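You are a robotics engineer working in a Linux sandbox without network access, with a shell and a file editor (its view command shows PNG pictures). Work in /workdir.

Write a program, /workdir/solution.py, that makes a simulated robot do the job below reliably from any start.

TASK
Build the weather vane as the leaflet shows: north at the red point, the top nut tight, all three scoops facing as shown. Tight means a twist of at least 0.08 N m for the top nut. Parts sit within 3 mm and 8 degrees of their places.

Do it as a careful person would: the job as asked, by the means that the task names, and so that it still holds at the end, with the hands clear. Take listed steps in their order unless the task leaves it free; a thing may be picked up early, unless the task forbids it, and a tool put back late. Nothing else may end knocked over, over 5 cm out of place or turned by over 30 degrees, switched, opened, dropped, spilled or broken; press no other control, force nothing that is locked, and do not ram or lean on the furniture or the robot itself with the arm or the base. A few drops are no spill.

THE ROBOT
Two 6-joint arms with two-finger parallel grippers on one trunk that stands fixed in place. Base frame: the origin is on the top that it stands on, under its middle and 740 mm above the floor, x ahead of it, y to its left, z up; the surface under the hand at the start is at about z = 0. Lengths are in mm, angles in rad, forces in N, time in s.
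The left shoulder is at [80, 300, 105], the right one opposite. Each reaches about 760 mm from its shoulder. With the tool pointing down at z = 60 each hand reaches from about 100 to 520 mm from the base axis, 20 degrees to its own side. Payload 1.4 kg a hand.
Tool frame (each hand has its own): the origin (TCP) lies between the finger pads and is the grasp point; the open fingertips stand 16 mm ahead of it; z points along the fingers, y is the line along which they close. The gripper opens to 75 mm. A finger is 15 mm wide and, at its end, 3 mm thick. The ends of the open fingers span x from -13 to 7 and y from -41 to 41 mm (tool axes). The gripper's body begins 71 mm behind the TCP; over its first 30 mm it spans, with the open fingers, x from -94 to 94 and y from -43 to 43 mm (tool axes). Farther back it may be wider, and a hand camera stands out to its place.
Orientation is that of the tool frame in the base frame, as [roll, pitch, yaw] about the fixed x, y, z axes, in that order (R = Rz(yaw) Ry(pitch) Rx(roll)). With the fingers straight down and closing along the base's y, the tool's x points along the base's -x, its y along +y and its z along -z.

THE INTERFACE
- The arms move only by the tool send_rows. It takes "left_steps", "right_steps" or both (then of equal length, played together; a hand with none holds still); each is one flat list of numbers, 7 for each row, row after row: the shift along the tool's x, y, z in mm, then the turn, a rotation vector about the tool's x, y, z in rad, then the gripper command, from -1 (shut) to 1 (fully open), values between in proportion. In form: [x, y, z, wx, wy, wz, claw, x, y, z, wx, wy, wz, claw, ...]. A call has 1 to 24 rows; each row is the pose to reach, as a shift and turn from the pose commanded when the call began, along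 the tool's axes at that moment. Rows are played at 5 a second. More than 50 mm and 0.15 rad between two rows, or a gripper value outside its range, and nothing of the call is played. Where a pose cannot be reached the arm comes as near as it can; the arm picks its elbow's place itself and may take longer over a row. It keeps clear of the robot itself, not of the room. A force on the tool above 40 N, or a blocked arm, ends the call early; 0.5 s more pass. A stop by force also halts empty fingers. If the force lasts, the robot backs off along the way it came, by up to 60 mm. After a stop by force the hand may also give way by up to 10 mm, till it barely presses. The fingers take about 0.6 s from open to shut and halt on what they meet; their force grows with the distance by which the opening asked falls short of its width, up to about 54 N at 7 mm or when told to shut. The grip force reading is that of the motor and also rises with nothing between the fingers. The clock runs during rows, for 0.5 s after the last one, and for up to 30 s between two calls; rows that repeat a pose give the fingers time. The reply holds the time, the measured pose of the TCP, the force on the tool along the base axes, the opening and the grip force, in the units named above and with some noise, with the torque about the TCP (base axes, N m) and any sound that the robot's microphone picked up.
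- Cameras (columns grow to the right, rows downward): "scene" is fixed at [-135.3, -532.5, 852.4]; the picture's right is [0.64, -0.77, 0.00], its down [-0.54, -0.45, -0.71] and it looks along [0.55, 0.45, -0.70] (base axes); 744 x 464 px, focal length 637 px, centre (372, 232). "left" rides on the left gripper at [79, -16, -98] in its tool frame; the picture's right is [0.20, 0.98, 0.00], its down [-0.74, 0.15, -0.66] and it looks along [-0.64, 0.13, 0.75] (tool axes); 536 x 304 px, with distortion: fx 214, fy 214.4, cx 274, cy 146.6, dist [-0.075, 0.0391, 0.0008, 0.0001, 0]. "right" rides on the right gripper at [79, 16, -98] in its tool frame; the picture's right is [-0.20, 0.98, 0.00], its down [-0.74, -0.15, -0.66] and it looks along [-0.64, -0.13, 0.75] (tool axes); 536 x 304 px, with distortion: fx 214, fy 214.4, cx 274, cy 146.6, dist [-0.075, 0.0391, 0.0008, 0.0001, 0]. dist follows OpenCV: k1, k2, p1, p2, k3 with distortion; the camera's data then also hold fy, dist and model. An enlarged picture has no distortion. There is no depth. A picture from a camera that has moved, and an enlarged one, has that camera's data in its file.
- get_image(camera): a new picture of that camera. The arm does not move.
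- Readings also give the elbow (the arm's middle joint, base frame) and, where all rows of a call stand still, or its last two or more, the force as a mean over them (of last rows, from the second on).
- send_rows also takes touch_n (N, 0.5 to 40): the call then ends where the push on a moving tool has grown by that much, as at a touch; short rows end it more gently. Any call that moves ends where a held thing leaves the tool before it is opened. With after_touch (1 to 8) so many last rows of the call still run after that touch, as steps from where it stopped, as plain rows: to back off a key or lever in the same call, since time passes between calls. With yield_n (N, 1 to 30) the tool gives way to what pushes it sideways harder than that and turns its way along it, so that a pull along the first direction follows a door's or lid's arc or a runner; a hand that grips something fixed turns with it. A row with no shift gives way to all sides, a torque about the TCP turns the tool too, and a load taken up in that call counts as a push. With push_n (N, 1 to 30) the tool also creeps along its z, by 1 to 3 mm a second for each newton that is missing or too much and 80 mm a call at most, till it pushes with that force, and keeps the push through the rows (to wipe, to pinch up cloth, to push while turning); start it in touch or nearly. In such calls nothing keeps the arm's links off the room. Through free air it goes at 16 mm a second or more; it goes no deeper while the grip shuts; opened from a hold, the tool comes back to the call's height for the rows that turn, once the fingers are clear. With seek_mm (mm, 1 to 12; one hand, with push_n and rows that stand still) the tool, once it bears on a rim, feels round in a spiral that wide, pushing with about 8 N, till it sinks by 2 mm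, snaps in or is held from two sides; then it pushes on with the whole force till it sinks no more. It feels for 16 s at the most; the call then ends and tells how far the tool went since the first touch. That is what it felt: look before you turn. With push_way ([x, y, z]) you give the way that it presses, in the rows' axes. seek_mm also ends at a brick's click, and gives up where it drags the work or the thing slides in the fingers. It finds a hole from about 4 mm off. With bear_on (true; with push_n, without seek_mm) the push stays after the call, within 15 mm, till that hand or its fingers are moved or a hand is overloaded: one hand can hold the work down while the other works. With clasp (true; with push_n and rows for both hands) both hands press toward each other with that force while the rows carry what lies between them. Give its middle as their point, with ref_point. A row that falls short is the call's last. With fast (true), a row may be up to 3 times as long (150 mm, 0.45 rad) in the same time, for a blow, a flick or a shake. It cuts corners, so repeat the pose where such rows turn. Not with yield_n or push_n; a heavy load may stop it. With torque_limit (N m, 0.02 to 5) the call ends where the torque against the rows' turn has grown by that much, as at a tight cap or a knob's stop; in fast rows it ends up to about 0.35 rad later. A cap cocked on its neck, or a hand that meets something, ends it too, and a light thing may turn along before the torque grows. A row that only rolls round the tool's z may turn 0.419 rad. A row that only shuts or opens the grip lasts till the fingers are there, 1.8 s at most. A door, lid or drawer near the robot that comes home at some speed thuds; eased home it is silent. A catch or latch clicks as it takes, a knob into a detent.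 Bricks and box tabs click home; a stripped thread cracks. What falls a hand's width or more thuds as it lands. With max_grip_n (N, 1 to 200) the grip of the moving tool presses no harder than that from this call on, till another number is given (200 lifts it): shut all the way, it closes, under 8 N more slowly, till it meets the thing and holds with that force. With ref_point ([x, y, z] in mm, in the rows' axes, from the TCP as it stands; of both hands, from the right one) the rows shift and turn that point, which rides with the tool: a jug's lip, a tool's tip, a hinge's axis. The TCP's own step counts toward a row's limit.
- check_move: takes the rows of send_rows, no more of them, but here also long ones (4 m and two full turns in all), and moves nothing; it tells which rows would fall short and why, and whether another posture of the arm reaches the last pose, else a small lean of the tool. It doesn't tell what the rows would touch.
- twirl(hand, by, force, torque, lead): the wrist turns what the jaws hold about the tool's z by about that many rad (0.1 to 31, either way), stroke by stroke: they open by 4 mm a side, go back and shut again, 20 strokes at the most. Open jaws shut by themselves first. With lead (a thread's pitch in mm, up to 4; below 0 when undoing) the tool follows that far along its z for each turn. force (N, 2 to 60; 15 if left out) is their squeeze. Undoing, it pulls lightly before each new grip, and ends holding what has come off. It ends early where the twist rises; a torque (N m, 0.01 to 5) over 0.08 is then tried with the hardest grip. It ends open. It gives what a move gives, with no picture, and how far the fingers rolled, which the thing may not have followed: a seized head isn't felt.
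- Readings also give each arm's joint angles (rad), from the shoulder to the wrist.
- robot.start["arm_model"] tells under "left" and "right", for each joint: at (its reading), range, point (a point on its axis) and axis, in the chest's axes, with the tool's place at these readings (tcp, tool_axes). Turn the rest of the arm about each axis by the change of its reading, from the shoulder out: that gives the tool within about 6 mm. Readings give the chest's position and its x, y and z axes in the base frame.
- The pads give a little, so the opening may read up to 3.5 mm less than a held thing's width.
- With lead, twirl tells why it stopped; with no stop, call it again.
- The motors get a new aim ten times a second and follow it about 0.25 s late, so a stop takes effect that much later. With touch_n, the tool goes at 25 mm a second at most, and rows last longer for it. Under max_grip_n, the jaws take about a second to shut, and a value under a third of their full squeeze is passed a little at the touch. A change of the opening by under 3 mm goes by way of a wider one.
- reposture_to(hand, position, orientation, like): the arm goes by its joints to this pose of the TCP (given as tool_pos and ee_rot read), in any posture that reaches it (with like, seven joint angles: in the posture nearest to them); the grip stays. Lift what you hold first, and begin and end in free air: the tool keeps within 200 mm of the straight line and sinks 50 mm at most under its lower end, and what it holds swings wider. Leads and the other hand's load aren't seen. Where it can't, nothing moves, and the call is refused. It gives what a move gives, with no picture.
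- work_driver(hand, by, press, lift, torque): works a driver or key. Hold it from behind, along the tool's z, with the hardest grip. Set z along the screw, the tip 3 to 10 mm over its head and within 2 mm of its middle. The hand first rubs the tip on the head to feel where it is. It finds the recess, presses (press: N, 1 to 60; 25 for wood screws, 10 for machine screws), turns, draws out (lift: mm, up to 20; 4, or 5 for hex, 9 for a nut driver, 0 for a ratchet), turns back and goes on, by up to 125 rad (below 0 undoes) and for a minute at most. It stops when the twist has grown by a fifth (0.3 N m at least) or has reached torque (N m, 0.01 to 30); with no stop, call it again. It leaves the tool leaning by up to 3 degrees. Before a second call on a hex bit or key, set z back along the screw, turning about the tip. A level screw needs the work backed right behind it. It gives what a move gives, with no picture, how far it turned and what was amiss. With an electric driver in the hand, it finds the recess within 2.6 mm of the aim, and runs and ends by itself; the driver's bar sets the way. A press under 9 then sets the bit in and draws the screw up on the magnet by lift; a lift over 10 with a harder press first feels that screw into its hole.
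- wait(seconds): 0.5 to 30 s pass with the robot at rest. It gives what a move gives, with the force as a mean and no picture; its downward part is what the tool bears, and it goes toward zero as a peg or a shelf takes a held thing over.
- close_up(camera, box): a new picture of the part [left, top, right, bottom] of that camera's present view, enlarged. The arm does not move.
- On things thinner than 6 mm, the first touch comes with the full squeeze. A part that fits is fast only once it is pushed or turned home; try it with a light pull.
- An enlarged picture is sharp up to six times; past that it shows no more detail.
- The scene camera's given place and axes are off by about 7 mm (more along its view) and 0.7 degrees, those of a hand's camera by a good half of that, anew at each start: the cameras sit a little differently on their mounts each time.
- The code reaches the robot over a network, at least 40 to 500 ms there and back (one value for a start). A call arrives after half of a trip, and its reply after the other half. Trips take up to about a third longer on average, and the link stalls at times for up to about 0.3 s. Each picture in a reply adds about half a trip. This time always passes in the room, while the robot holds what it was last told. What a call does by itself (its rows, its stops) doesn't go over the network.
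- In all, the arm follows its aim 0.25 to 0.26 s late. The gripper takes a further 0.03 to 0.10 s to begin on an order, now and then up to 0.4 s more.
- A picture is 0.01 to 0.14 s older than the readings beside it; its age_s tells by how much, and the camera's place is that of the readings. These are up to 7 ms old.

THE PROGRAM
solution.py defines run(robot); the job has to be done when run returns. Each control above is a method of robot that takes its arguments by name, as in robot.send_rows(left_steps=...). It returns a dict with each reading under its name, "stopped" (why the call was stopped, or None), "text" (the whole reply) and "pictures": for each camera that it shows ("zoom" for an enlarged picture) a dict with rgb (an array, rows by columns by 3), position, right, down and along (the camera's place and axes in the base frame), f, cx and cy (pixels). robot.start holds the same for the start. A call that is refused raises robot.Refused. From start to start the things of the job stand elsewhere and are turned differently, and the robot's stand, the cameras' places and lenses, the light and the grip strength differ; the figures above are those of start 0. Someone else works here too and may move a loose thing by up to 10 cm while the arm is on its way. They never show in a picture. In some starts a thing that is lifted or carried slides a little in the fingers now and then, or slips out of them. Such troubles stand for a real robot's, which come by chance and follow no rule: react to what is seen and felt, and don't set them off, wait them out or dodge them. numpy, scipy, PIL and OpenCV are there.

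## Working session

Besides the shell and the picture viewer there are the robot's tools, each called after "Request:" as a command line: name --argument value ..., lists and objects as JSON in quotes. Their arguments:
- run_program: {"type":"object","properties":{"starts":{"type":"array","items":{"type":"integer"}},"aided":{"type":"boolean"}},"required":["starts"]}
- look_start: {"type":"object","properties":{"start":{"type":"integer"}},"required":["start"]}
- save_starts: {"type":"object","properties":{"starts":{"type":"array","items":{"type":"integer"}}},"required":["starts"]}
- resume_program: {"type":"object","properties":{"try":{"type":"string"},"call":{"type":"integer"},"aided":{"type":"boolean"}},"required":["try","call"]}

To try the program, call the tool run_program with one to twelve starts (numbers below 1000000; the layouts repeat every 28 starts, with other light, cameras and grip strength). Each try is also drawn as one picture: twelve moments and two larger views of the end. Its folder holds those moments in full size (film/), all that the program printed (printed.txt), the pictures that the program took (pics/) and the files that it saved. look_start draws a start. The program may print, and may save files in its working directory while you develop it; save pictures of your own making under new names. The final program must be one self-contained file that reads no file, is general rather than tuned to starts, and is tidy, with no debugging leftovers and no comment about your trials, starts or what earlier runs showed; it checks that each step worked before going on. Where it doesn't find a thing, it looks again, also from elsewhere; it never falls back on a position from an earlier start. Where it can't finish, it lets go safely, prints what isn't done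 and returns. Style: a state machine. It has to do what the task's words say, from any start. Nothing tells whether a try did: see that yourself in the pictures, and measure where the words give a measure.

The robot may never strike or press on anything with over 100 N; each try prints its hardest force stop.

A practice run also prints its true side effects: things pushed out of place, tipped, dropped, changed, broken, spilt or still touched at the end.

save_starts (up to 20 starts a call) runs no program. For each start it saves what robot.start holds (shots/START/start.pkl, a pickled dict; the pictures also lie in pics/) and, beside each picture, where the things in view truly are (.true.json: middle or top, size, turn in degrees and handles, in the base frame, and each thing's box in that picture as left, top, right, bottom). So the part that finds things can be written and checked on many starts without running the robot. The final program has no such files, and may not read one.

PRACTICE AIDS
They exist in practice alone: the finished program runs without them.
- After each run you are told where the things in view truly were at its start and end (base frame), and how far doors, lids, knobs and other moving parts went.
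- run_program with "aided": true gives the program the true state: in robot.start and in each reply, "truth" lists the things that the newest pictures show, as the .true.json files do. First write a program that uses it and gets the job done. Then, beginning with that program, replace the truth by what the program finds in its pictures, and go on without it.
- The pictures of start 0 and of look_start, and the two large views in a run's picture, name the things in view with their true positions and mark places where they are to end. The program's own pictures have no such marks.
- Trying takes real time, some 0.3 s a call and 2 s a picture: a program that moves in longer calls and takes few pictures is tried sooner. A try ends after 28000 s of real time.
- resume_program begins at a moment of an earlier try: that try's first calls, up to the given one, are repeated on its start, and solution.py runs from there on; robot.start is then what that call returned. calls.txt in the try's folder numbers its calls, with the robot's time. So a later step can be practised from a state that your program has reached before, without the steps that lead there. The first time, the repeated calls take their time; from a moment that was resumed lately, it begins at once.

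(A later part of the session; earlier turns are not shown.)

```bash
cd /workdir; cat src/e_kin.py src/f_arm.py
```

```text
# ---------------------------------------------------------------- the arms' build

UPPER_ARM, FOREARM, WRIST, HAND = 264.0, np.array([245.0, 0, 60]), 74.0, np.array([44.0, 0, 166.3])
DOWN = np.diag([-1.0, 1, -1])
# Joints as used here: heading, shoulder, elbow, wrist pitch, wrist yaw, roll.
LOWEST = np.array([-2.58, -1.535, 0.035, -1.535, -1.535, -2.059])
HIGHEST = np.array([2.58, 2.059, 3.054, 1.535, 1.535, 2.059])
REACH_LOW, REACH_HIGH = np.r_[-2.0, -0.75, LOWEST[2:] + 0.06], np.r_[2.0, HIGHEST[1:] - 0.06]


def about(axis, angles):
    """Rotation matrices about the x, y or z axis (0, 1 or 2), one for each angle."""
    out = np.zeros(np.shape(angles) + (3, 3))
    i, k = (axis + 1) % 3, (axis + 2) % 3
    out[..., axis, axis] = 1
    out[..., i, i] = out[..., k, k] = np.cos(angles)
    out[..., k, i] = np.sin(angles)
    out[..., i, k] = -out[..., k, i]
    return out


def chain(side, q):
    """Shoulder, elbow, wrist, the wrist's rotation and the tool's pose for joint angles q (..., 6)."""
    q = np.moveaxis(np.asarray(q, float), -1, 0)
    R = about(2, q[0])
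    shoulder = np.array([60, 300 * side, 105]) + 20 * R[..., 0]
    R = R @ about(1, q[1])
    elbow = shoulder + UPPER_ARM * R[..., 2]
    R = R @ about(1, q[2] - np.pi / 2)
    wrist = elbow + R @ FOREARM
    cuff = R @ about(1, q[3] - np.pi / 2)
    R = cuff @ about(0, q[4]) @ about(2, q[5]) @ DOWN
    tool = np.zeros(R.shape[:-2] + (4, 4))
    tool[..., :3, :3], tool[..., :3, 3], tool[..., 3, 3] = R, wrist - WRIST * cuff[..., 2] + R @ HAND, 1
    return shoulder, elbow, wrist, cuff, tool


def forward(side, q):
    return chain(side, q)[4]


def inverse(side, T):
    """Joint angles for tool poses T (..., 4, 4); nan where the arm is too short."""
    R = T[..., :3, :3]
    reach = T[..., :3, 3] - R @ HAND - [60, 300 * side, 105]
    heading = np.arctan2(reach[..., 1], reach[..., 0])
    R = about(2, -heading) @ R @ DOWN
    pitch = np.arctan2(R[..., 0, 2], R[..., 2, 2])
    yaw = -np.arcsin(np.clip(R[..., 1, 2], -1, 1))
    roll = np.arctan2(R[..., 1, 0], R[..., 1, 1])
    out = np.hypot(reach[..., 0], reach[..., 1]) - 20 + WRIST * np.sin(pitch)
    up = reach[..., 2] + WRIST * np.cos(pitch)
    span = np.hypot(out, up)
    cosine = (UPPER_ARM ** 2 + span ** 2 - FOREARM @ FOREARM) / (2 * UPPER_ARM * span)
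    shoulder = np.arctan2(out, up) - np.arccos(np.where(np.abs(cosine) < 1, cosine, np.nan))
    fore = np.arctan2(FOREARM[2], FOREARM[0]) - np.arctan2(up - UPPER_ARM * np.cos(shoulder),
                                                           out - UPPER_ARM * np.sin(shoulder))
    return np.stack([heading, shoulder, fore - shoulder + np.pi / 2, pitch - fore + np.pi / 2, yaw, roll], -1)


def slack(q):
    """How far the joints are from their ends, at the least."""
    return np.nan_to_num(np.minimum(q - LOWEST, HIGHEST - q).min(-1), nan=-1)


def comfort(q):
    """How far the joints are inside the range that is planned with."""
    return np.nan_to_num(np.minimum(q - REACH_LOW, REACH_HIGH - q).min(-1), nan=-1)


def leaning(position, heading, lean):
    """A tool pose whose fingers point down, leant forward along heading, and close across it."""
    return pose(position, rot(Z * heading) @ rot(-Y * lean) @ DOWN)


def sag(side, q):
    """How far the weight of the links bends each joint beyond its reading."""
    shoulder, elbow, wrist, cuff, tool = chain(side, q)
    axes, position = tool[..., :3, :3], tool[..., :3, 3]
    knuckle = position - axes @ HAND
    weights = [(1.3, (shoulder + elbow) / 2), (1.0, (elbow + wrist) / 2), (0.45, wrist + cuff @ [30, 0, -59]),
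               (0.4, knuckle), (0.7, position + axes @ [-35, 0, -90])]
    joints = [(shoulder, cuff[..., 1], 0.06), (elbow, cuff[..., 1], 0.17), (wrist, cuff[..., 1], 0.13),
              (knuckle, cuff[..., 0], 0.75), (knuckle, -axes[..., 2], 0.1)]
    bends = [np.zeros(np.shape(q)[:-1])]
    for i, (point, axis, give) in enumerate(joints):
        moment = sum(mass * (centre - point) for mass, centre in weights[i:])
        bends.append(give * DEG * 0.00981 * (moment[..., 0] * axis[..., 1] - moment[..., 1] * axis[..., 0]))
    return np.stack(bends, -1)


def finger_shape(opening):
    """The two fingers as the hand's camera sees them."""
    tip = np.array([[7, 0, 16], [7, 1.25, 16], [-4.5, 0, 16], [-4.5, 2.25, 16], [-18.2, 0, 3],
                    [8.8, 0, -25], [6.8, 8.5, -25], [-33.2, 0, -25], [-33.2, 8, -25]])
    root = np.array([[6.3, 0.1, 3], [-17.7, 0.1, 2.5], [16.8, 1.5, -56], [7.3, 24, -56], [-63.2, 1.5, -56],
                     [-63.2, 22.5, -56]])
    return Shape([((part + [0, opening / 2, 0]) * [1, way, 1], 'dark') for part in (tip, root) for way in (1, -1)],
                 crease=np.pi)


def finger_balls():
    """Balls (x, y, z, radius) that fill one finger whose pad lies in the plane y = 0."""
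    balls = []
    for z in (14.5, 12, 9, 5.5, 1.5, -3, -8, -14, -21, -29, -38, -48, -58):
        back = np.interp(z, [-58, -40, -20, 3, 16], [-90, -50, -31, -17, -5])
        radius = np.interp(z, [-58, -20, 0, 16], [13.5, 6, 2.8, 1.6])
        count = int(np.ceil((8 - back - 2 * radius) / (1.4 * radius + 1))) + 1
        balls += [(x, radius, z, radius) for x in np.linspace(back + radius, 8 - radius, count)]
    return np.array(balls)


FINGER_BALLS = finger_balls()
BODY_BALLS = np.array([(x, y, -80, 12) for x in np.linspace(-84, -4, 6) for y in np.linspace(-33, 33, 5)]
                      + [(-44, 0, z, 32) for z in (-105, -130, -155, -180)] + [(-82, 0, -100, 18)]
                      + [(x, 0, -112 + x / 7, 10) for x in (-5, 10, 25, 40, 55)])


def finger_pair(opening):
    finger = FINGER_BALLS + [0, opening / 2, 0, 0]
    return np.vstack([finger, finger * [1, -1, 1, 1]])


def hand_balls(side, opening):
    return np.vstack([finger_pair(opening), BODY_BALLS, [(83, -16 * side, -104, 19)]])


def placed(balls, T):
    return np.c_[apply(T, balls[:, :3]), balls[:, 3]]


# ---------------------------------------------------------------- moving an arm

class Setback(Exception):
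    """A step went wrong; the job may go on after a new look."""


# Spreads of an arm's errors: six joint zeros, the pose of its foot and the pose of its camera.
SPREADS = np.r_[np.array([0.4, 0.5, 1.5, 2, 2, 2.5]) * DEG, 6, 4, 2.5, np.array([0.2, 0.4, 0.2]) * DEG,
                3, 3, 3, np.array([0.2, 0.3, 0.2]) * DEG]
USUAL_ERRORS = np.r_[np.zeros(10), -0.85 * DEG, np.zeros(7)]
JOINT_SPRINGS = np.array([80, 80, 80, 10, 10, 10]) * 1000.0


class Link:
    """The robot and its latest readings, which both arms share."""

    def __init__(self, robot):
        self.robot = robot
        self.note(robot.start)

    def note(self, reply):
        self.readings = reply
        self.poses = {name: pose(reply[f'{name}_tool_pos'],
                                 Rotation.from_euler('xyz', reply[f'{name}_ee_rot']).as_matrix())
                      for name in ('left', 'right')}


class Arm:
    """One arm. Joint angles are as read; poses are true ones unless they are called read."""

    def __init__(self, link, name):
        self.link, self.name, self.side = link, name, 1 if name == 'left' else -1
        self.aim, self.opening = self.read_pose(), 75.0
        view = View(link.robot.start['pictures'][name])
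        palm = view.log[int(view.centre[1] + 1.3 * PALM * view.f):-8, view.size[0] // 3:-view.size[0] // 3]
        self.cast = np.median(palm[..., ::2] - palm[..., 1:2], (0, 1))
        self.mount, self.lens = inv(self.aim) @ view.pose, (view.f, view.centre + 0.5, view.size)
        self.errors, self.sightings, self.fingers = USUAL_ERRORS.copy(), [], None
        self.held, self.grip = None, np.eye(4)

    def reading(self, what):
        return self.link.readings[f'{self.name}_{what}']

    def read_pose(self):
        return self.link.poses[self.name]

    @property
    def q(self):
        return inverse(self.side, self.read_pose())

    @property
    def tool(self):
        return self.tool_at(self.q)

    @property
    def aimed(self):
        """Where the tool would be if it had followed its command."""
        return self.tool_at(inverse(self.side, self.aim))

    @property
    def empty(self):
        return self.reading('grip_width') < 1.2

    def foot(self, errors):
        return shifted(turned_about(np.eye(4), np.array([60, 300 * self.side, 60]), errors[9:12]), errors[6:9])

    def tool_at(self, q, errors=None):
        errors = self.errors if errors is None else errors
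        return self.foot(errors) @ forward(self.side, q + errors[:6] + sag(self.side, q))

    def camera(self, errors=None):
        """The camera's pose in the tool's frame."""
        errors = self.errors if errors is None else errors
        return nudged(self.mount, errors[12:])

    def joints(self, T):
        q = inverse(self.side, inv(self.foot(self.errors)) @ T) - self.errors[:6]
        return q - sag(self.side, q)

    def load(self, opening=None):
        """Balls round the hand and round what it holds, in the tool's frame."""
        balls = hand_balls(self.side, self.reading('grip_width') if opening is None else opening)
        return np.vstack([balls, placed(self.held.shape.filling, self.grip)]) if self.held else balls

    def balls(self, q, load):
        """Centres (n, balls, 3) and radii of the load's balls and then of the links', for joint angles (n, 6)."""
        q = np.atleast_2d(q)
        shoulder, elbow, wrist, cuff, tool = chain(self.side, q + self.errors[:6] + sag(self.side, q))
        links = [wrist + cuff @ [x, 0, -WRIST] for x in (70, 40)]
        links += [wrist + t * (elbow - wrist) for t in (0, 0.2, 0.4, 0.6, 0.8)]
        links += [elbow + t * (shoulder - elbow) for t in (0, 0.2, 0.4, 0.6, 0.8)]
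        riding = load[:, :3] @ tool[:, :3, :3].transpose(0, 2, 1) + tool[:, None, :3, 3]
        centres = apply(self.foot(self.errors), np.concatenate([riding, np.stack(links, 1)], 1))
        return centres, np.r_[load[:, 3], 38, 38, 45, 42, 42, 42, 50, 52, 45, 42, 42, 45]

    def body(self, q=None, load=None):
        """Balls (x, y, z, radius) round the whole arm, at one or more postures."""
        centres, radii = self.balls(self.q if q is None else q, self.load() if load is None else load)
        return np.c_[centres.reshape(-1, 3), np.tile(radii, len(centres))]

    def steps(self, read_poses):
        """The arguments of a call that has one row for each read pose."""
        claw = np.clip(self.opening / 37.5 - 1, -1, 1)
        steps = inv(self.aim) @ np.array(read_poses)
        return {f'{self.name}_steps': [float(value) for D in steps for value in (*D[:3, 3], *rotvec(D), claw)]}

    def play(self, read_poses, rest=0, **options):
        """Plays one row for each read pose. Returns why the robot stopped, if it did."""
        read_poses = list(read_poses) + [read_poses[-1]] * rest
        if not np.isfinite(read_poses).all():
            raise Setback(f'the {self.name} arm cannot reach that far')
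        for first in range(0, len(read_poses), 24):
            chunk = read_poses[first:first + 24]
            reply = self.link.robot.send_rows(**self.steps(chunk), **options)
            self.link.note(reply)
            self.aim = chunk[-1]
            if reply['stopped'] or 'out of reach' in reply['text']:
                self.aim = self.read_pose()
                return reply['stopped'] or 'out of reach'
        return None

    def allows(self, route):
        """Whether the robot, which keeps clear of itself, would go along a route of joint angles."""
        poses = self.rows(route, 12)
        picks = np.unique(np.linspace(0, len(poses) - 1, 24).astype(int))
        return 'fall short' not in self.link.robot.check_move(**self.steps([poses[i] for i in picks]))['text']

    def rows(self, route, pace):
        """Read poses along a route of joint angles, eased at both ends, at most pace mm apart."""
        route = np.vstack([inverse(self.side, self.aim), route])
        fine = np.vstack([np.linspace(a, b, 12, endpoint=False) for a, b in zip(route, route[1:])] + [route[-1]])
        poses = forward(self.side, fine)
        shifts = np.linalg.norm(np.diff(poses[:, :3, 3], axis=0), axis=1)
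        turns = Rotation.from_matrix(poses[1:, :3, :3] @ poses[:-1, :3, :3].transpose(0, 2, 1)).magnitude()
        clock = np.r_[0, np.cumsum(np.maximum(shifts / pace, turns / min(0.135, pace / 150)) + 1e-9)]
        speeds = np.r_[0.5, np.ones(int(np.ceil(clock[-1])) - 1), 0.5] if clock[-1] > 1 else np.ones(1)
        ticks = np.cumsum(speeds) / speeds.sum() * clock[-1]
        return list(forward(self.side, np.stack([np.interp(ticks, clock, column) for column in fine.T], -1)))

    def follow(self, route, pace=40, rest=0):
        """Goes along a route of joint angles through free air; if something is in the way, it stops pushing."""
        stopped = self.play(self.rows(route, pace), rest)
        miss = difference(self.aim, self.read_pose())
        if not stopped and (norm(miss[:3]) > 20 or norm(miss[3:]) > 6 * DEG):
            stopped = self.play(self.rows([self.q], 10), 2) or 'it touches something'
        if stopped:
            raise Setback(f'the {self.name} arm was held up ({stopped})')

    def line(self, T):
        """Joint angles along the straight way to a pose."""
        start = self.aimed
        step = difference(T, start)
        count = int(max(norm(step[:3]) / 15, norm(step[3:]) / 0.08)) + 1
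        route = self.joints(np.array([nudged(start, step * k / count) for k in range(1, count + 1)]))
        if slack(route).min() < 0:
            raise Setback(f'the {self.name} arm cannot reach that far')
        return route

    def glide(self, T, pace=15, rest=0):
        self.follow(self.line(T), pace, rest)

    def settle(self, T, within=0.8, tries=2):
        """Brings the tool to a pose close by, making up for the friction in the joints."""
        for _ in range(tries):
            miss = difference(T, self.tool)
            if norm(miss[:3]) < within and norm(miss[3:]) < within * DEG:
                break
            self.glide(nudged(self.aimed, 0.7 * miss), 6, 2)

    def pressing(self, T, point, force):
        """The read pose to command so that the tool, held at T by what it touches at point, pushes with force."""
        q = self.joints(T)
        tools = forward(self.side, q + np.vstack([np.zeros(6), 1e-4 * np.eye(6)]))
        places = tools @ np.r_[apply(inv(T), point), 1]
        torques = (places[1:, :3] - places[0, :3]) @ force / 1e-4
        return forward(self.side, q + torques / JOINT_SPRINGS)

    def set_jaws(self, opening, rest=0, **options):
        self.opening = opening
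        self.play([self.aim], rest, **options)

    def blind(self, local):
        """Which points, given in the camera's frame, are out of its picture or behind the open hand."""
        f, centre, size = self.lens
        pixels = local[..., :2] / np.maximum(local[..., 2:], 1) * f + centre
        mask = np.ones(size[::-1], np.uint8)
        mask[14:int(centre[1] + PALM * f) - 6, 20:-20] = 0
        for *place, radius in placed(finger_pair(75), inv(self.camera())):
            spot = np.array(place[:2]) / place[2] * f + centre
            cv2.circle(mask, tuple(spot.astype(int)), int(radius / place[2] * f + 7), 1, -1)
        pixels = np.clip(np.nan_to_num(pixels), 0, size - 1).astype(int)
        return mask[pixels[..., 1], pixels[..., 0]] > 0

    def look(self, points=None, border=12):
        """A picture of the hand's camera, enlarged round the points if there are any."""
        f, centre, size = self.lens
        if points is None:
            picture = self.link.robot.get_image(camera=self.name)['pictures'][self.name]
        else:
            local = apply(inv(self.tool @ self.camera()), points)
            flat = local[:, :2] / np.maximum(local[:, 2:], 20)
            square = np.minimum(np.sum(flat ** 2, 1, keepdims=True), 2)
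            pixels = np.clip(flat * (1 - 0.075 * square + 0.039 * square ** 2) * f + centre, 0, size)
            low, high = pixels.min(0), pixels.max(0)
            half = np.clip(np.max(((high - low) / 2 + border) / size), 0.09, 0.5) * size
            middle = np.clip((low + high) / 2, half, size - half)
            frame = [int(round(value)) for value in (*(middle - half), *(middle + half))]
            picture = self.link.robot.close_up(camera=self.name, box=frame)['pictures']['zoom']
        view = View(picture, self.cast)
        self.link.poses[self.name] = view.pose @ inv(self.mount)
        view.pose = self.tool @ self.camera()
        return view
```

```bash
cd /workdir; cat src/g_room.py; cat src/c_parts.py
```

```text
# ---------------------------------------------------------------- the room and ways through it

class Thing:
    def __init__(self, kind, shape, T=None):
        self.kind, self.shape, self.pose = kind, shape, T
        self.info, self.fitted, self.last = stiffness(3, 3 * DEG), False, None

    def moved(self, move):
        return Thing(self.kind, self.shape, move @ self.pose)

    def note(self, found):
        """Takes over a fit, allowing for the error in the camera's pose."""
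        self.pose = found.pose
        self.info = np.linalg.inv(np.linalg.inv(found.info + stiffness(8, 0.3)) + np.linalg.inv(stiffness(1.8, 1.2 * DEG)))
        self.last = self.centre

    @property
    def centre(self):
        return apply(self.pose, self.shape.middle)

    @property
    def corners(self):
        return apply(self.pose, np.vstack(self.shape.corners))


class Cloud:
    """Balls (x, y, z, radius) as an obstacle."""

    def __init__(self, balls):
        sizes = np.ceil(2 * np.log2(np.maximum(balls[:, 3], 4)))
        self.groups = [(cKDTree(balls[sizes == size, :3]), balls[sizes == size, 3].max()) for size in np.unique(sizes)]
        self.low, self.high = (balls[:, :3] - balls[:, 3:]).min(0), (balls[:, :3] + balls[:, 3:]).max(0)

    def gap(self, points, within):
        gap = np.linalg.norm(np.maximum(np.maximum(self.low - points, points - self.high), 0), axis=-1)
        near = gap < within
        if near.any():
            gap[near] = np.min([tree.query(points[near])[0] - radius for tree, radius in self.groups], 0)
        return gap


class Router:
    """Searches a way between two postures that keeps the wanted clearance and height, except close to its ends."""

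    LEVERS = np.array([380, 400, 330, 220, 170, 110])

    def __init__(self, room, arm, goal, wanted):
        self.room, self.arm, self.wanted = room, arm, wanted
        self.load, self.obstacles = arm.load(), room.obstacles(arm)
        self.ends = np.array([inverse(arm.side, arm.aim), goal])
        self.at_ends = self.measures(self.ends) - [1.5, 3]

    def measures(self, q):
        centres, radii = self.arm.balls(q, self.load)
        gaps = self.room.clearance(self.arm, q, self.load, self.obstacles, self.wanted[0] + 2)
        return np.c_[gaps, (centres[..., 2] - radii).min(1)]

    def length(self, way):
        return np.linalg.norm(np.diff(way, axis=0) * self.LEVERS, axis=1).sum()

    def free(self, way):
        for spacing in (110, 18):
            q = np.vstack([np.linspace(a, b, int(self.length([a, b]) / spacing) + 2)[1:] for a, b in zip(way, way[1:])])
            away = np.linalg.norm((q[:, None] - self.ends) * self.LEVERS, axis=2)
            needed = np.minimum((self.at_ends + away[..., None] * [0.08, 0.25]).min(1), self.wanted)
            if np.any(self.measures(q) < needed):
                return False
        return True

    @staticmethod
    def raised(q, by):
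        return np.clip(q + by * np.array([0, -1, -0.3, 0.3, 0, 0]), REACH_LOW, REACH_HIGH)

    def search(self):
        """Tries plain arcs first, and then grows a tree of ways from either end."""
        (start, goal), random, rises = self.ends, self.room.random, (0.1, 0.25, 0.5, 0.8)
        arcs = [[start, goal]] + [[start, self.raised((start + goal) / 2, by), goal] for by in (0.1, 0.2, 0.35, 0.5, 0.7)]
        arcs += [[start, self.raised(start, a), self.raised(goal, b), goal] for a in rises for b in rises]
        for way in sorted(arcs, key=self.length):
            if self.free(way):
                return way
        trees = [[start]], [[goal]]
        for turn, spread in enumerate(np.linspace(0.1, 0.5, 300)):
            own, other = trees if turn % 2 else trees[::-1]
            branch = own[random.integers(len(own))]
            tip = self.raised(branch[-1] + random.normal(0, spread, 6) * [0.8, 0.6, 0.8, 0.8, 0.6, 0.6], random.uniform(0, spread))
            if self.free([branch[-1], tip]):
                own.append(branch + [tip])
                for rest in sorted(other, key=lambda way: self.length([tip, way[-1]]))[:2]:
                    if self.free([tip, rest[-1]]):
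                        way = own[-1] + rest[::-1]
                        return self.shortened(way if turn % 2 else way[::-1])
        return None

    def shortened(self, way):
        for i in range(len(way) - 2, 0, -1):
            if self.free([way[i - 1], way[i + 1]]):
                del way[i]
        return way


TRUNK = Block(box((-250, 55), 116, (0, 800)))
FEET = Block(*(box((-30, 112), (y - 104, y + 104), (0, 8)) for y in (-300, 300)))
BOARD = box((-135, 215), 900, (-BOARD_TOP, 0))
RACKS = Shape([(box((RACK_X - 10, RACK_X + 10), span, (0, RACK_TOP)), 'wood') for span in ((150, 420), (-395, -165))]
              + [(lathe([(4, 0), (4, 20)], 12) + peg, 'wood') for peg in ((-60, 160, 0), (30, 270, 0))])
TRAY = Block(box((-25, 95), (455, 580), (-11, 12)), box((-20, 88), (468, 565), (0, 58)))
# The leaflet stands somewhere within its span, and always covers its core.
LEAFLET_FRONT, LEAFLET_SPAN, LEAFLET_CORE = 226.0, (-80.0, 475.0), (35.0, 360.0)
ARROW_SWEEP = Block(lathe([(91, 85), (91, 120)], 24))
ROTOR_SWEEP = Block(lathe([(90, 127), (90, 190)], 24))
HEADROOM = 82.0


def leaflet_block(span):
    return Block(np.vstack([box((LEAFLET_FRONT, 450), span, (-11, -11)), box((LEAFLET_FRONT + 109, 450), span, (270, 270))]))


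class Room:
    """What stands where, and how far an arm keeps from it."""

    def __init__(self, arms):
        self.arms, self.things, self.base = arms, [Thing(kind, SHAPES[kind]) for kind in ORDER], None
        self.fixtures = [Thing('trunk', TRUNK, np.eye(4))]
        self.random = np.random.default_rng(0)

    def set_base(self, T):
        """The racks, the leaflet and the ball's tray stand round the base on and by its board."""
        self.base = Thing('base', BASE, T)
        self.racks = Thing('racks', RACKS, T)
        self.board = Thing('board', Block(BOARD), T)
        self.leaflet = Thing('leaflet', None, T)
        around = [self.fixtures[0], Thing('feet', FEET, np.eye(4)), Thing('tray', TRAY, T)]
        self.fixtures = [*around, self.base, self.racks, self.board, self.leaflet]
        self.clutter = [*around, Thing('leaflet', leaflet_block(LEAFLET_CORE), T)]
        self.bound_leaflet()

    def bound_leaflet(self):
        """The leaflet stands somewhere behind the board, but it ends short of any part that lies beside it."""
        right, left = LEAFLET_SPAN
        for thing in self.things:
            corners = np.zeros((1, 3)) if thing.pose is None else apply(inv(self.leaflet.pose), thing.corners)
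            if corners[:, 0].max() > LEAFLET_FRONT + 20 and corners[:, 1].max() < 30:
                right = max(right, corners[:, 1].max() + 15)
        self.leaflet.shape = leaflet_block((right, left))

    def in_the_open(self, eye, places, clutter=None):
        """Which places lie neither in nor behind the robot's foot, the tray or the leaflet."""
        backs = [(thing.shape, inv(thing.pose)) for thing in clutter or self.clutter]
        return ~np.any([shape.hides(apply(back, eye), apply(back, places), -4) for shape, back in backs], 0)

    def floor(self, points):
        """Height of the compass disc, the board or the table under points."""
        local = apply(inv(self.board.pose), points)[..., :2]
        board = np.all((local > BOARD.min(0)[:2]) & (local < BOARD.max(0)[:2]), -1)
        disc = np.linalg.norm(points[..., :2] - self.base.pose[:2, 3], axis=-1) < 79
        return BOARD_TOP * board + DISC_TOP * disc

    def part(self, kind):
        return next(thing for thing in self.things if thing.kind == kind)

    def rotor(self):
        """The wheel and the scoops on it."""
        return [thing for thing in self.things if thing.fitted and thing.kind in ('wheel', 'scoop')]

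    def about_mast(self, yaw):
        return self.base.pose @ spin(yaw) @ inv(self.base.pose)

    def other(self, arm):
        return self.arms[arm is self.arms[0]]

    def obstacles(self, arm=None, but=()):
        """All that stands about, and the second arm if the first is named."""
        held = [a.held for a in self.arms]
        found = [t for t in self.fixtures + self.things if t.pose is not None and t not in held and t not in but]
        if self.part('arrow').fitted and self.part('arrow') not in but:
            found.append(Thing('sweep', ARROW_SWEEP, self.base.pose))
        return found + ([self.bulk(self.other(arm).body())] if arm else [])

    @staticmethod
    def bulk(balls):
        return Thing('arm', Cloud(balls + [0, 0, 0, 10]), np.eye(4))

    @staticmethod
    def gaps(centres, radii, obstacles, within=30):
        """Least distance from the obstacles and from the table of each set of balls."""
        gap = np.minimum((centres[..., 2] - radii).min(1), within)
        low, high = (centres - radii[:, None]).min((0, 1)), (centres + radii[:, None]).max((0, 1))
        for thing in obstacles:
            if isinstance(thing.shape, Block):
                outside = np.maximum(np.maximum(low - thing.centre, thing.centre - high), 0)
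                if norm(outside) > norm(thing.shape.half) + within:
                    continue
            gap = np.minimum(gap, (thing.shape.gap(apply(inv(thing.pose), centres), radii + within) - radii).min(1))
        return gap

    def clearance(self, arm, q, load, obstacles, within=30):
        """How far the arm, in each posture, keeps from the obstacles and its hand from its own links."""
        if not len(q):
            return np.zeros(0)
        centres, radii = arm.balls(q, load)
        hand, sizes = centres[:, :len(load):3], radii[:len(load):3]
        foot = np.maximum(np.hypot(hand[..., 0] - 60, np.abs(hand[..., 1]) - 300) - 64, hand[..., 2] - 165)
        upper = np.linalg.norm(hand[:, :, None] - centres[:, None, -5:], axis=-1).min(2) - 55
        return np.minimum(self.gaps(centres, radii, obstacles, within), (np.minimum(foot, upper) - sizes).min(1))

    def route(self, arm, goal):
        """Joint angles that take an arm to a posture, high above the loose things and clear of the rest; or None."""
        for wanted in ((16, HEADROOM), (10, 50), (5, 0)):
            route = Router(self, arm, goal, wanted).search()
            if route is not None:
                return np.array(route[1:])
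        return None

    def travel(self, arm, goal, opening=None):
        """Takes an arm to a posture, with the jaws at an opening; the second arm makes way if it has to."""
        opening = arm.opening if opening is None else opening
        if opening < arm.opening:
            arm.set_jaws(opening)
        route = self.route(arm, goal)
        if route is None and not self.is_parked(self.other(arm)):
            self.park(self.other(arm))
            route = self.route(arm, goal)
        if route is None:
            raise Setback(f'no free way for the {arm.name} arm')
        arm.follow(route, 30 if arm.held else 45, 2 * (opening == arm.opening))
        if opening > arm.opening:
            arm.set_jaws(opening)

    @staticmethod
    def parking(arm):
        return np.array([0.45 * arm.side, -0.35, 1.6, 1.1, 0, 0])

    def is_parked(self, arm):
        return np.abs(arm.q - self.parking(arm)).max() < 0.1

    def park(self, arm):
        route = self.route(arm, self.parking(arm))
        if route is None:
            raise Setback(f'no free way for the {arm.name} arm')
        arm.follow(route)

    def make_way(self, arm, postures, load):
        """Parks the second arm if it is near the postures that an arm is going to take."""
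        other = self.other(arm)
        if self.gaps(*arm.balls(postures, load), [self.bulk(other.body())]).min() < 18 and not self.is_parked(other):
            self.park(other)

    def screen(self, view, but=()):
        """Tells a view what may block its sight."""
        things = [t for t in self.obstacles(but=but) if isinstance(t.shape, Shape)]
        view.blockers = [(t.shape, t.pose, 0.5) for t in things]
        view.blockers += [(a.held.shape, a.tool @ a.grip, 0.5) for a in self.arms if a.held and a.held not in but]
        view.balls = np.vstack([a.body(load=hand_balls(a.side, a.reading('grip_width'))) for a in self.arms])
        view.balls = view.balls[np.linalg.norm(view.balls[:, :3] - view.eye, axis=1) > view.balls[:, 3] + 3]
        return view

    def viewpoint(self, arm, points, eyes, costs, busy=None, margin=20, taste=None, subject=()):
        """The posture that puts an arm's camera at the cheapest of the eyes from which the points are in sight.

        busy are the balls of the second arm where it is going to be; taste gives the cost of postures;
        the things of the subject do not count as hiding the points.
        """
        count, camera = len(eyes), arm.camera()
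        aslant = np.c_[self.random.uniform(-0.6, 0.6, count), self.random.uniform(-0.45, -0.1, count), np.ones(count)]
        sight = unit(points.mean(0) - eyes)
        across = np.cross(Z, sight) + self.random.normal(0, 0.8, (count, 3))

        def triad(first, second):
            third = unit(np.cross(first, second))
            return np.stack([first, np.cross(third, first), third], -1)

        tools = np.tile(np.eye(4), (count, 1, 1))
        tools[:, :3, :3] = triad(sight, across) @ triad(unit(aslant) @ camera[:3, :3].T, Y).transpose(0, 2, 1)
        tools[:, :3, 3] = eyes - tools[:, :3, :3] @ camera[:3, 3]
        q = arm.joints(tools)
        load = arm.load(75)
        good = comfort(q) > 0.02
        lowest = (tools[:, 2, :3] @ load[::4, :3].T - load[::4, 3]).min(1) + tools[:, 2, 3]
        if any(thing.pose is None for thing in self.things):
            good &= lowest > HEADROOM + 10
        costs = costs + np.maximum(HEADROOM + 10 - lowest, 0) / 80
        q, tools, eyes = q[good], tools[good], eyes[good]
        blind = arm.blind((points - eyes[:, None]) @ (tools[:, :3, :3] @ camera[:3, :3]))
        plain = costs[good] + 0.12 * np.linalg.norm(q - arm.q, axis=1) + (taste(q) if taste else 0)
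        order = np.argsort(plain + 4 * blind.mean(1))
        busy = self.other(arm).body() if busy is None else busy
        obstacles = self.obstacles() + [self.bulk(busy)]
        if self.rotor():
            obstacles.append(Thing('sweep', ROTOR_SWEEP, self.base.pose))
        solid = [t for t in self.obstacles(but=subject) if isinstance(t.shape, Shape)]
        best, best_cost, tried = None, np.inf, 0
        for first in range(0, min(len(order), 1200), 30):
            batch = order[first:first + 30]
            if tried > 80 or plain[batch[0]] + 4 * blind[batch[0]].mean() > best_cost:
                break
            batch = batch[self.clearance(arm, q[batch], load[-45:], obstacles, margin + 1) > margin]
            for i in batch[self.clearance(arm, q[batch], load, obstacles, margin + 1) > margin]:
                hidden, tried = blind[i] | behind_balls(busy, eyes[i], points), tried + 1
                for thing in solid:
                    back = inv(thing.pose)
                    hidden |= thing.shape.hides(apply(back, eyes[i]), apply(back, points), -0.5)
                if plain[i] + 4 * hidden.mean() < best_cost:
                    best, best_cost = q[i], plain[i] + 4 * hidden.mean()
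        return best

    def visit(self, arm, *wishes, **more):
        """Takes an arm, with open fingers, to a viewpoint. Returns whether there is one."""
        q = self.viewpoint(arm, *wishes, **more)
        if q is not None:
            self.travel(arm, q, 75)
        return q is not None

    def around(self, point, distances, elevations, count=6000):
        """Eyes round a point, with their bearings, their elevations and their distances."""
        bearing = self.random.uniform(-np.pi, np.pi, count)
        elevation, distance = self.random.uniform(*elevations, count), self.random.uniform(*distances, count)
        ways = np.c_[np.cos(bearing) * np.cos(elevation), np.sin(bearing) * np.cos(elevation), np.sin(elevation)]
        return point + ways * distance[:, None], bearing, elevation, distance

# ---------------------------------------------------------------- the kit

BOARD_TOP = 11.0
DISC_TOP, SOCKET_TOP, SOCKET_RING, SHOULDER, MAST_TOP = 17.0, 28.6, 62.0, 147.0, 158.0
WHEEL_RING, WHEEL_SOCKET_FLOOR, WHEEL_SOCKET_TOP = 66.0, 4.0, 18.0
STEM_BACK, STEM_END = -7.0, -38.0
RACK_X, RACK_FLOOR, RACK_TOP = 145.0, 4.0, 16.0


def base_shape():
    """The compass base; its origin lies on the board and its x points north."""
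    solids = [(lathe([(78, 0), (80, 2), (80, DISC_TOP - 2), (79.4, DISC_TOP - 0.6), (78, DISC_TOP)], 96), 'any'),
              (lathe([(4, DISC_TOP), (4, SHOULDER - 1), (3.2, SHOULDER)], 20), 'any'),
              (lathe([(2.9, SHOULDER), (2.9, MAST_TOP - 1), (2, MAST_TOP)], 20), 'any')]
    lines, star = [], []
    for turn in np.arange(4) * np.pi / 2:
        socket = box((SOCKET_RING - 6.75, SOCKET_RING + 6.75), 23.4, (DISC_TOP, SOCKET_TOP))
        solids.append((spun(socket, turn), 'dark'))
        lines.append((spun(frame(5.4, 14.4, SOCKET_TOP, (SOCKET_RING, 0)), turn), Z, 'any'))
        star.append(spun(np.array([[51.3, 0, DISC_TOP], [11.8, 11.8, DISC_TOP]]), turn))
    return Shape(solids, lines + [(np.vstack(star), Z, 'dark')], 2.5)


def sign_shape(tone):
    """A sign faces along x; its origin is the foot of its tab."""
    plate = np.vstack([box(5, 32.6, (12.7, 45.3)), box(3.6, 34, (12.7, 45.3)), box(3.6, 32.6, (12, 46))])
    return Shape([(plate, tone), (box(5, 12.2, (0, 12.5)), tone)])


def tube_shape(radius, height, tone, solids=(), lines=()):
    bores = [(ring(4.3, height), Z, 'dark'), (ring(4.3, 0)[::-1], -Z, 'dark')]
    return Shape([(lathe([(radius, 0), (radius, height)]), tone), *solids], [*bores, *lines])


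def arrow_shape():
    def section(x, width, height):
        return box((x, x), width, (20.5 - height / 2, 20.5 + height / 2))

    shaft = np.vstack([section(-46, 4.5, 7.5), section(64, 4.5, 7.5)])
    head = np.vstack([section(63.2, 8.5, 25), section(90, 7.5, 0.5)])
    tail = np.vstack([section(-45, 3, 6.5), section(-60.7, 3, 34), section(-88.3, 3, 34)])
    return tube_shape(9.5, 45, 'dark', [(part, 'dark') for part in (shaft, head, tail)])


def wheel_shape():
    solids, lines = [], []
    for turn in np.arange(3) * 2 * np.pi / 3:
        solids.append((spun(box((11, WHEEL_RING - 7), 8, (0.5, 7.5)), turn), 'any'))
        solids.append((spun(box((WHEEL_RING - 7.4, WHEEL_RING + 7.4), 14.8, (0, WHEEL_SOCKET_TOP)), turn), 'any'))
        lines.append((spun(frame(7.4, 7.4, WHEEL_SOCKET_TOP, (WHEEL_RING, 0)), turn), Z, 'dark'))
    return tube_shape(12, 20, 'any', solids, lines)


def nut_shape():
    body = lathe([(7, 0), (13, 3.5), (13, 17.3), (11.4, 19.1), (5.9, 22)])
    return Shape([(body, 'any')], [(ring(5.9, 22), Z, 'any'), (ring(3, 0)[::-1], -Z, 'any')], 1)


class Scoop(Shape):
    """A scoop opens along x and has its stem below; its origin is the middle of its rim."""

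    def __init__(self):
        forward_turn = rot(Y * np.pi / 2).T
        cup = lathe([(20 * np.cos(a), -20 * np.sin(a)) for a in np.linspace(0, 1.45, 9)], 40) @ forward_turn
        stem = box((STEM_BACK - 3.2, STEM_BACK + 3.2), 6.4, (STEM_END, -17))
        rings = [(ring(radius, depth, 40) @ forward_turn, X, 'any') for radius, depth in ((18.5, 0), (7.2, -16.9))]
        super().__init__([(cup, 'orange'), (stem, 'orange')], rings, 1.0)

    def hides(self, eye, points, margin=0.0):
        """The inside of the cup is in sight through its mouth."""
        mouth = eye + (points - eye) * eye[0] / np.maximum(eye[0] - points[:, :1], 1e-6)
        inside = (eye[0] > 0) & (np.linalg.norm(points, axis=1) < 19.2) & (np.linalg.norm(mouth, axis=1) < 18)
        return super().hides(eye, points, margin) & ~inside


BASE = base_shape()
SIGNS = ('south', 'north', 'west', 'east')
ORDER = (*SIGNS, 'sleeve', 'arrow', 'wheel', 'nut', 'scoop', 'scoop', 'scoop')
SHAPES = {'south': sign_shape('blue'), 'north': sign_shape('red'), 'west': sign_shape('green'),
          'east': sign_shape('yellow'), 'sleeve': tube_shape(9, 65, 'any'), 'arrow': arrow_shape(),
          'wheel': wheel_shape(), 'nut': nut_shape(), 'scoop': Scoop()}
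```

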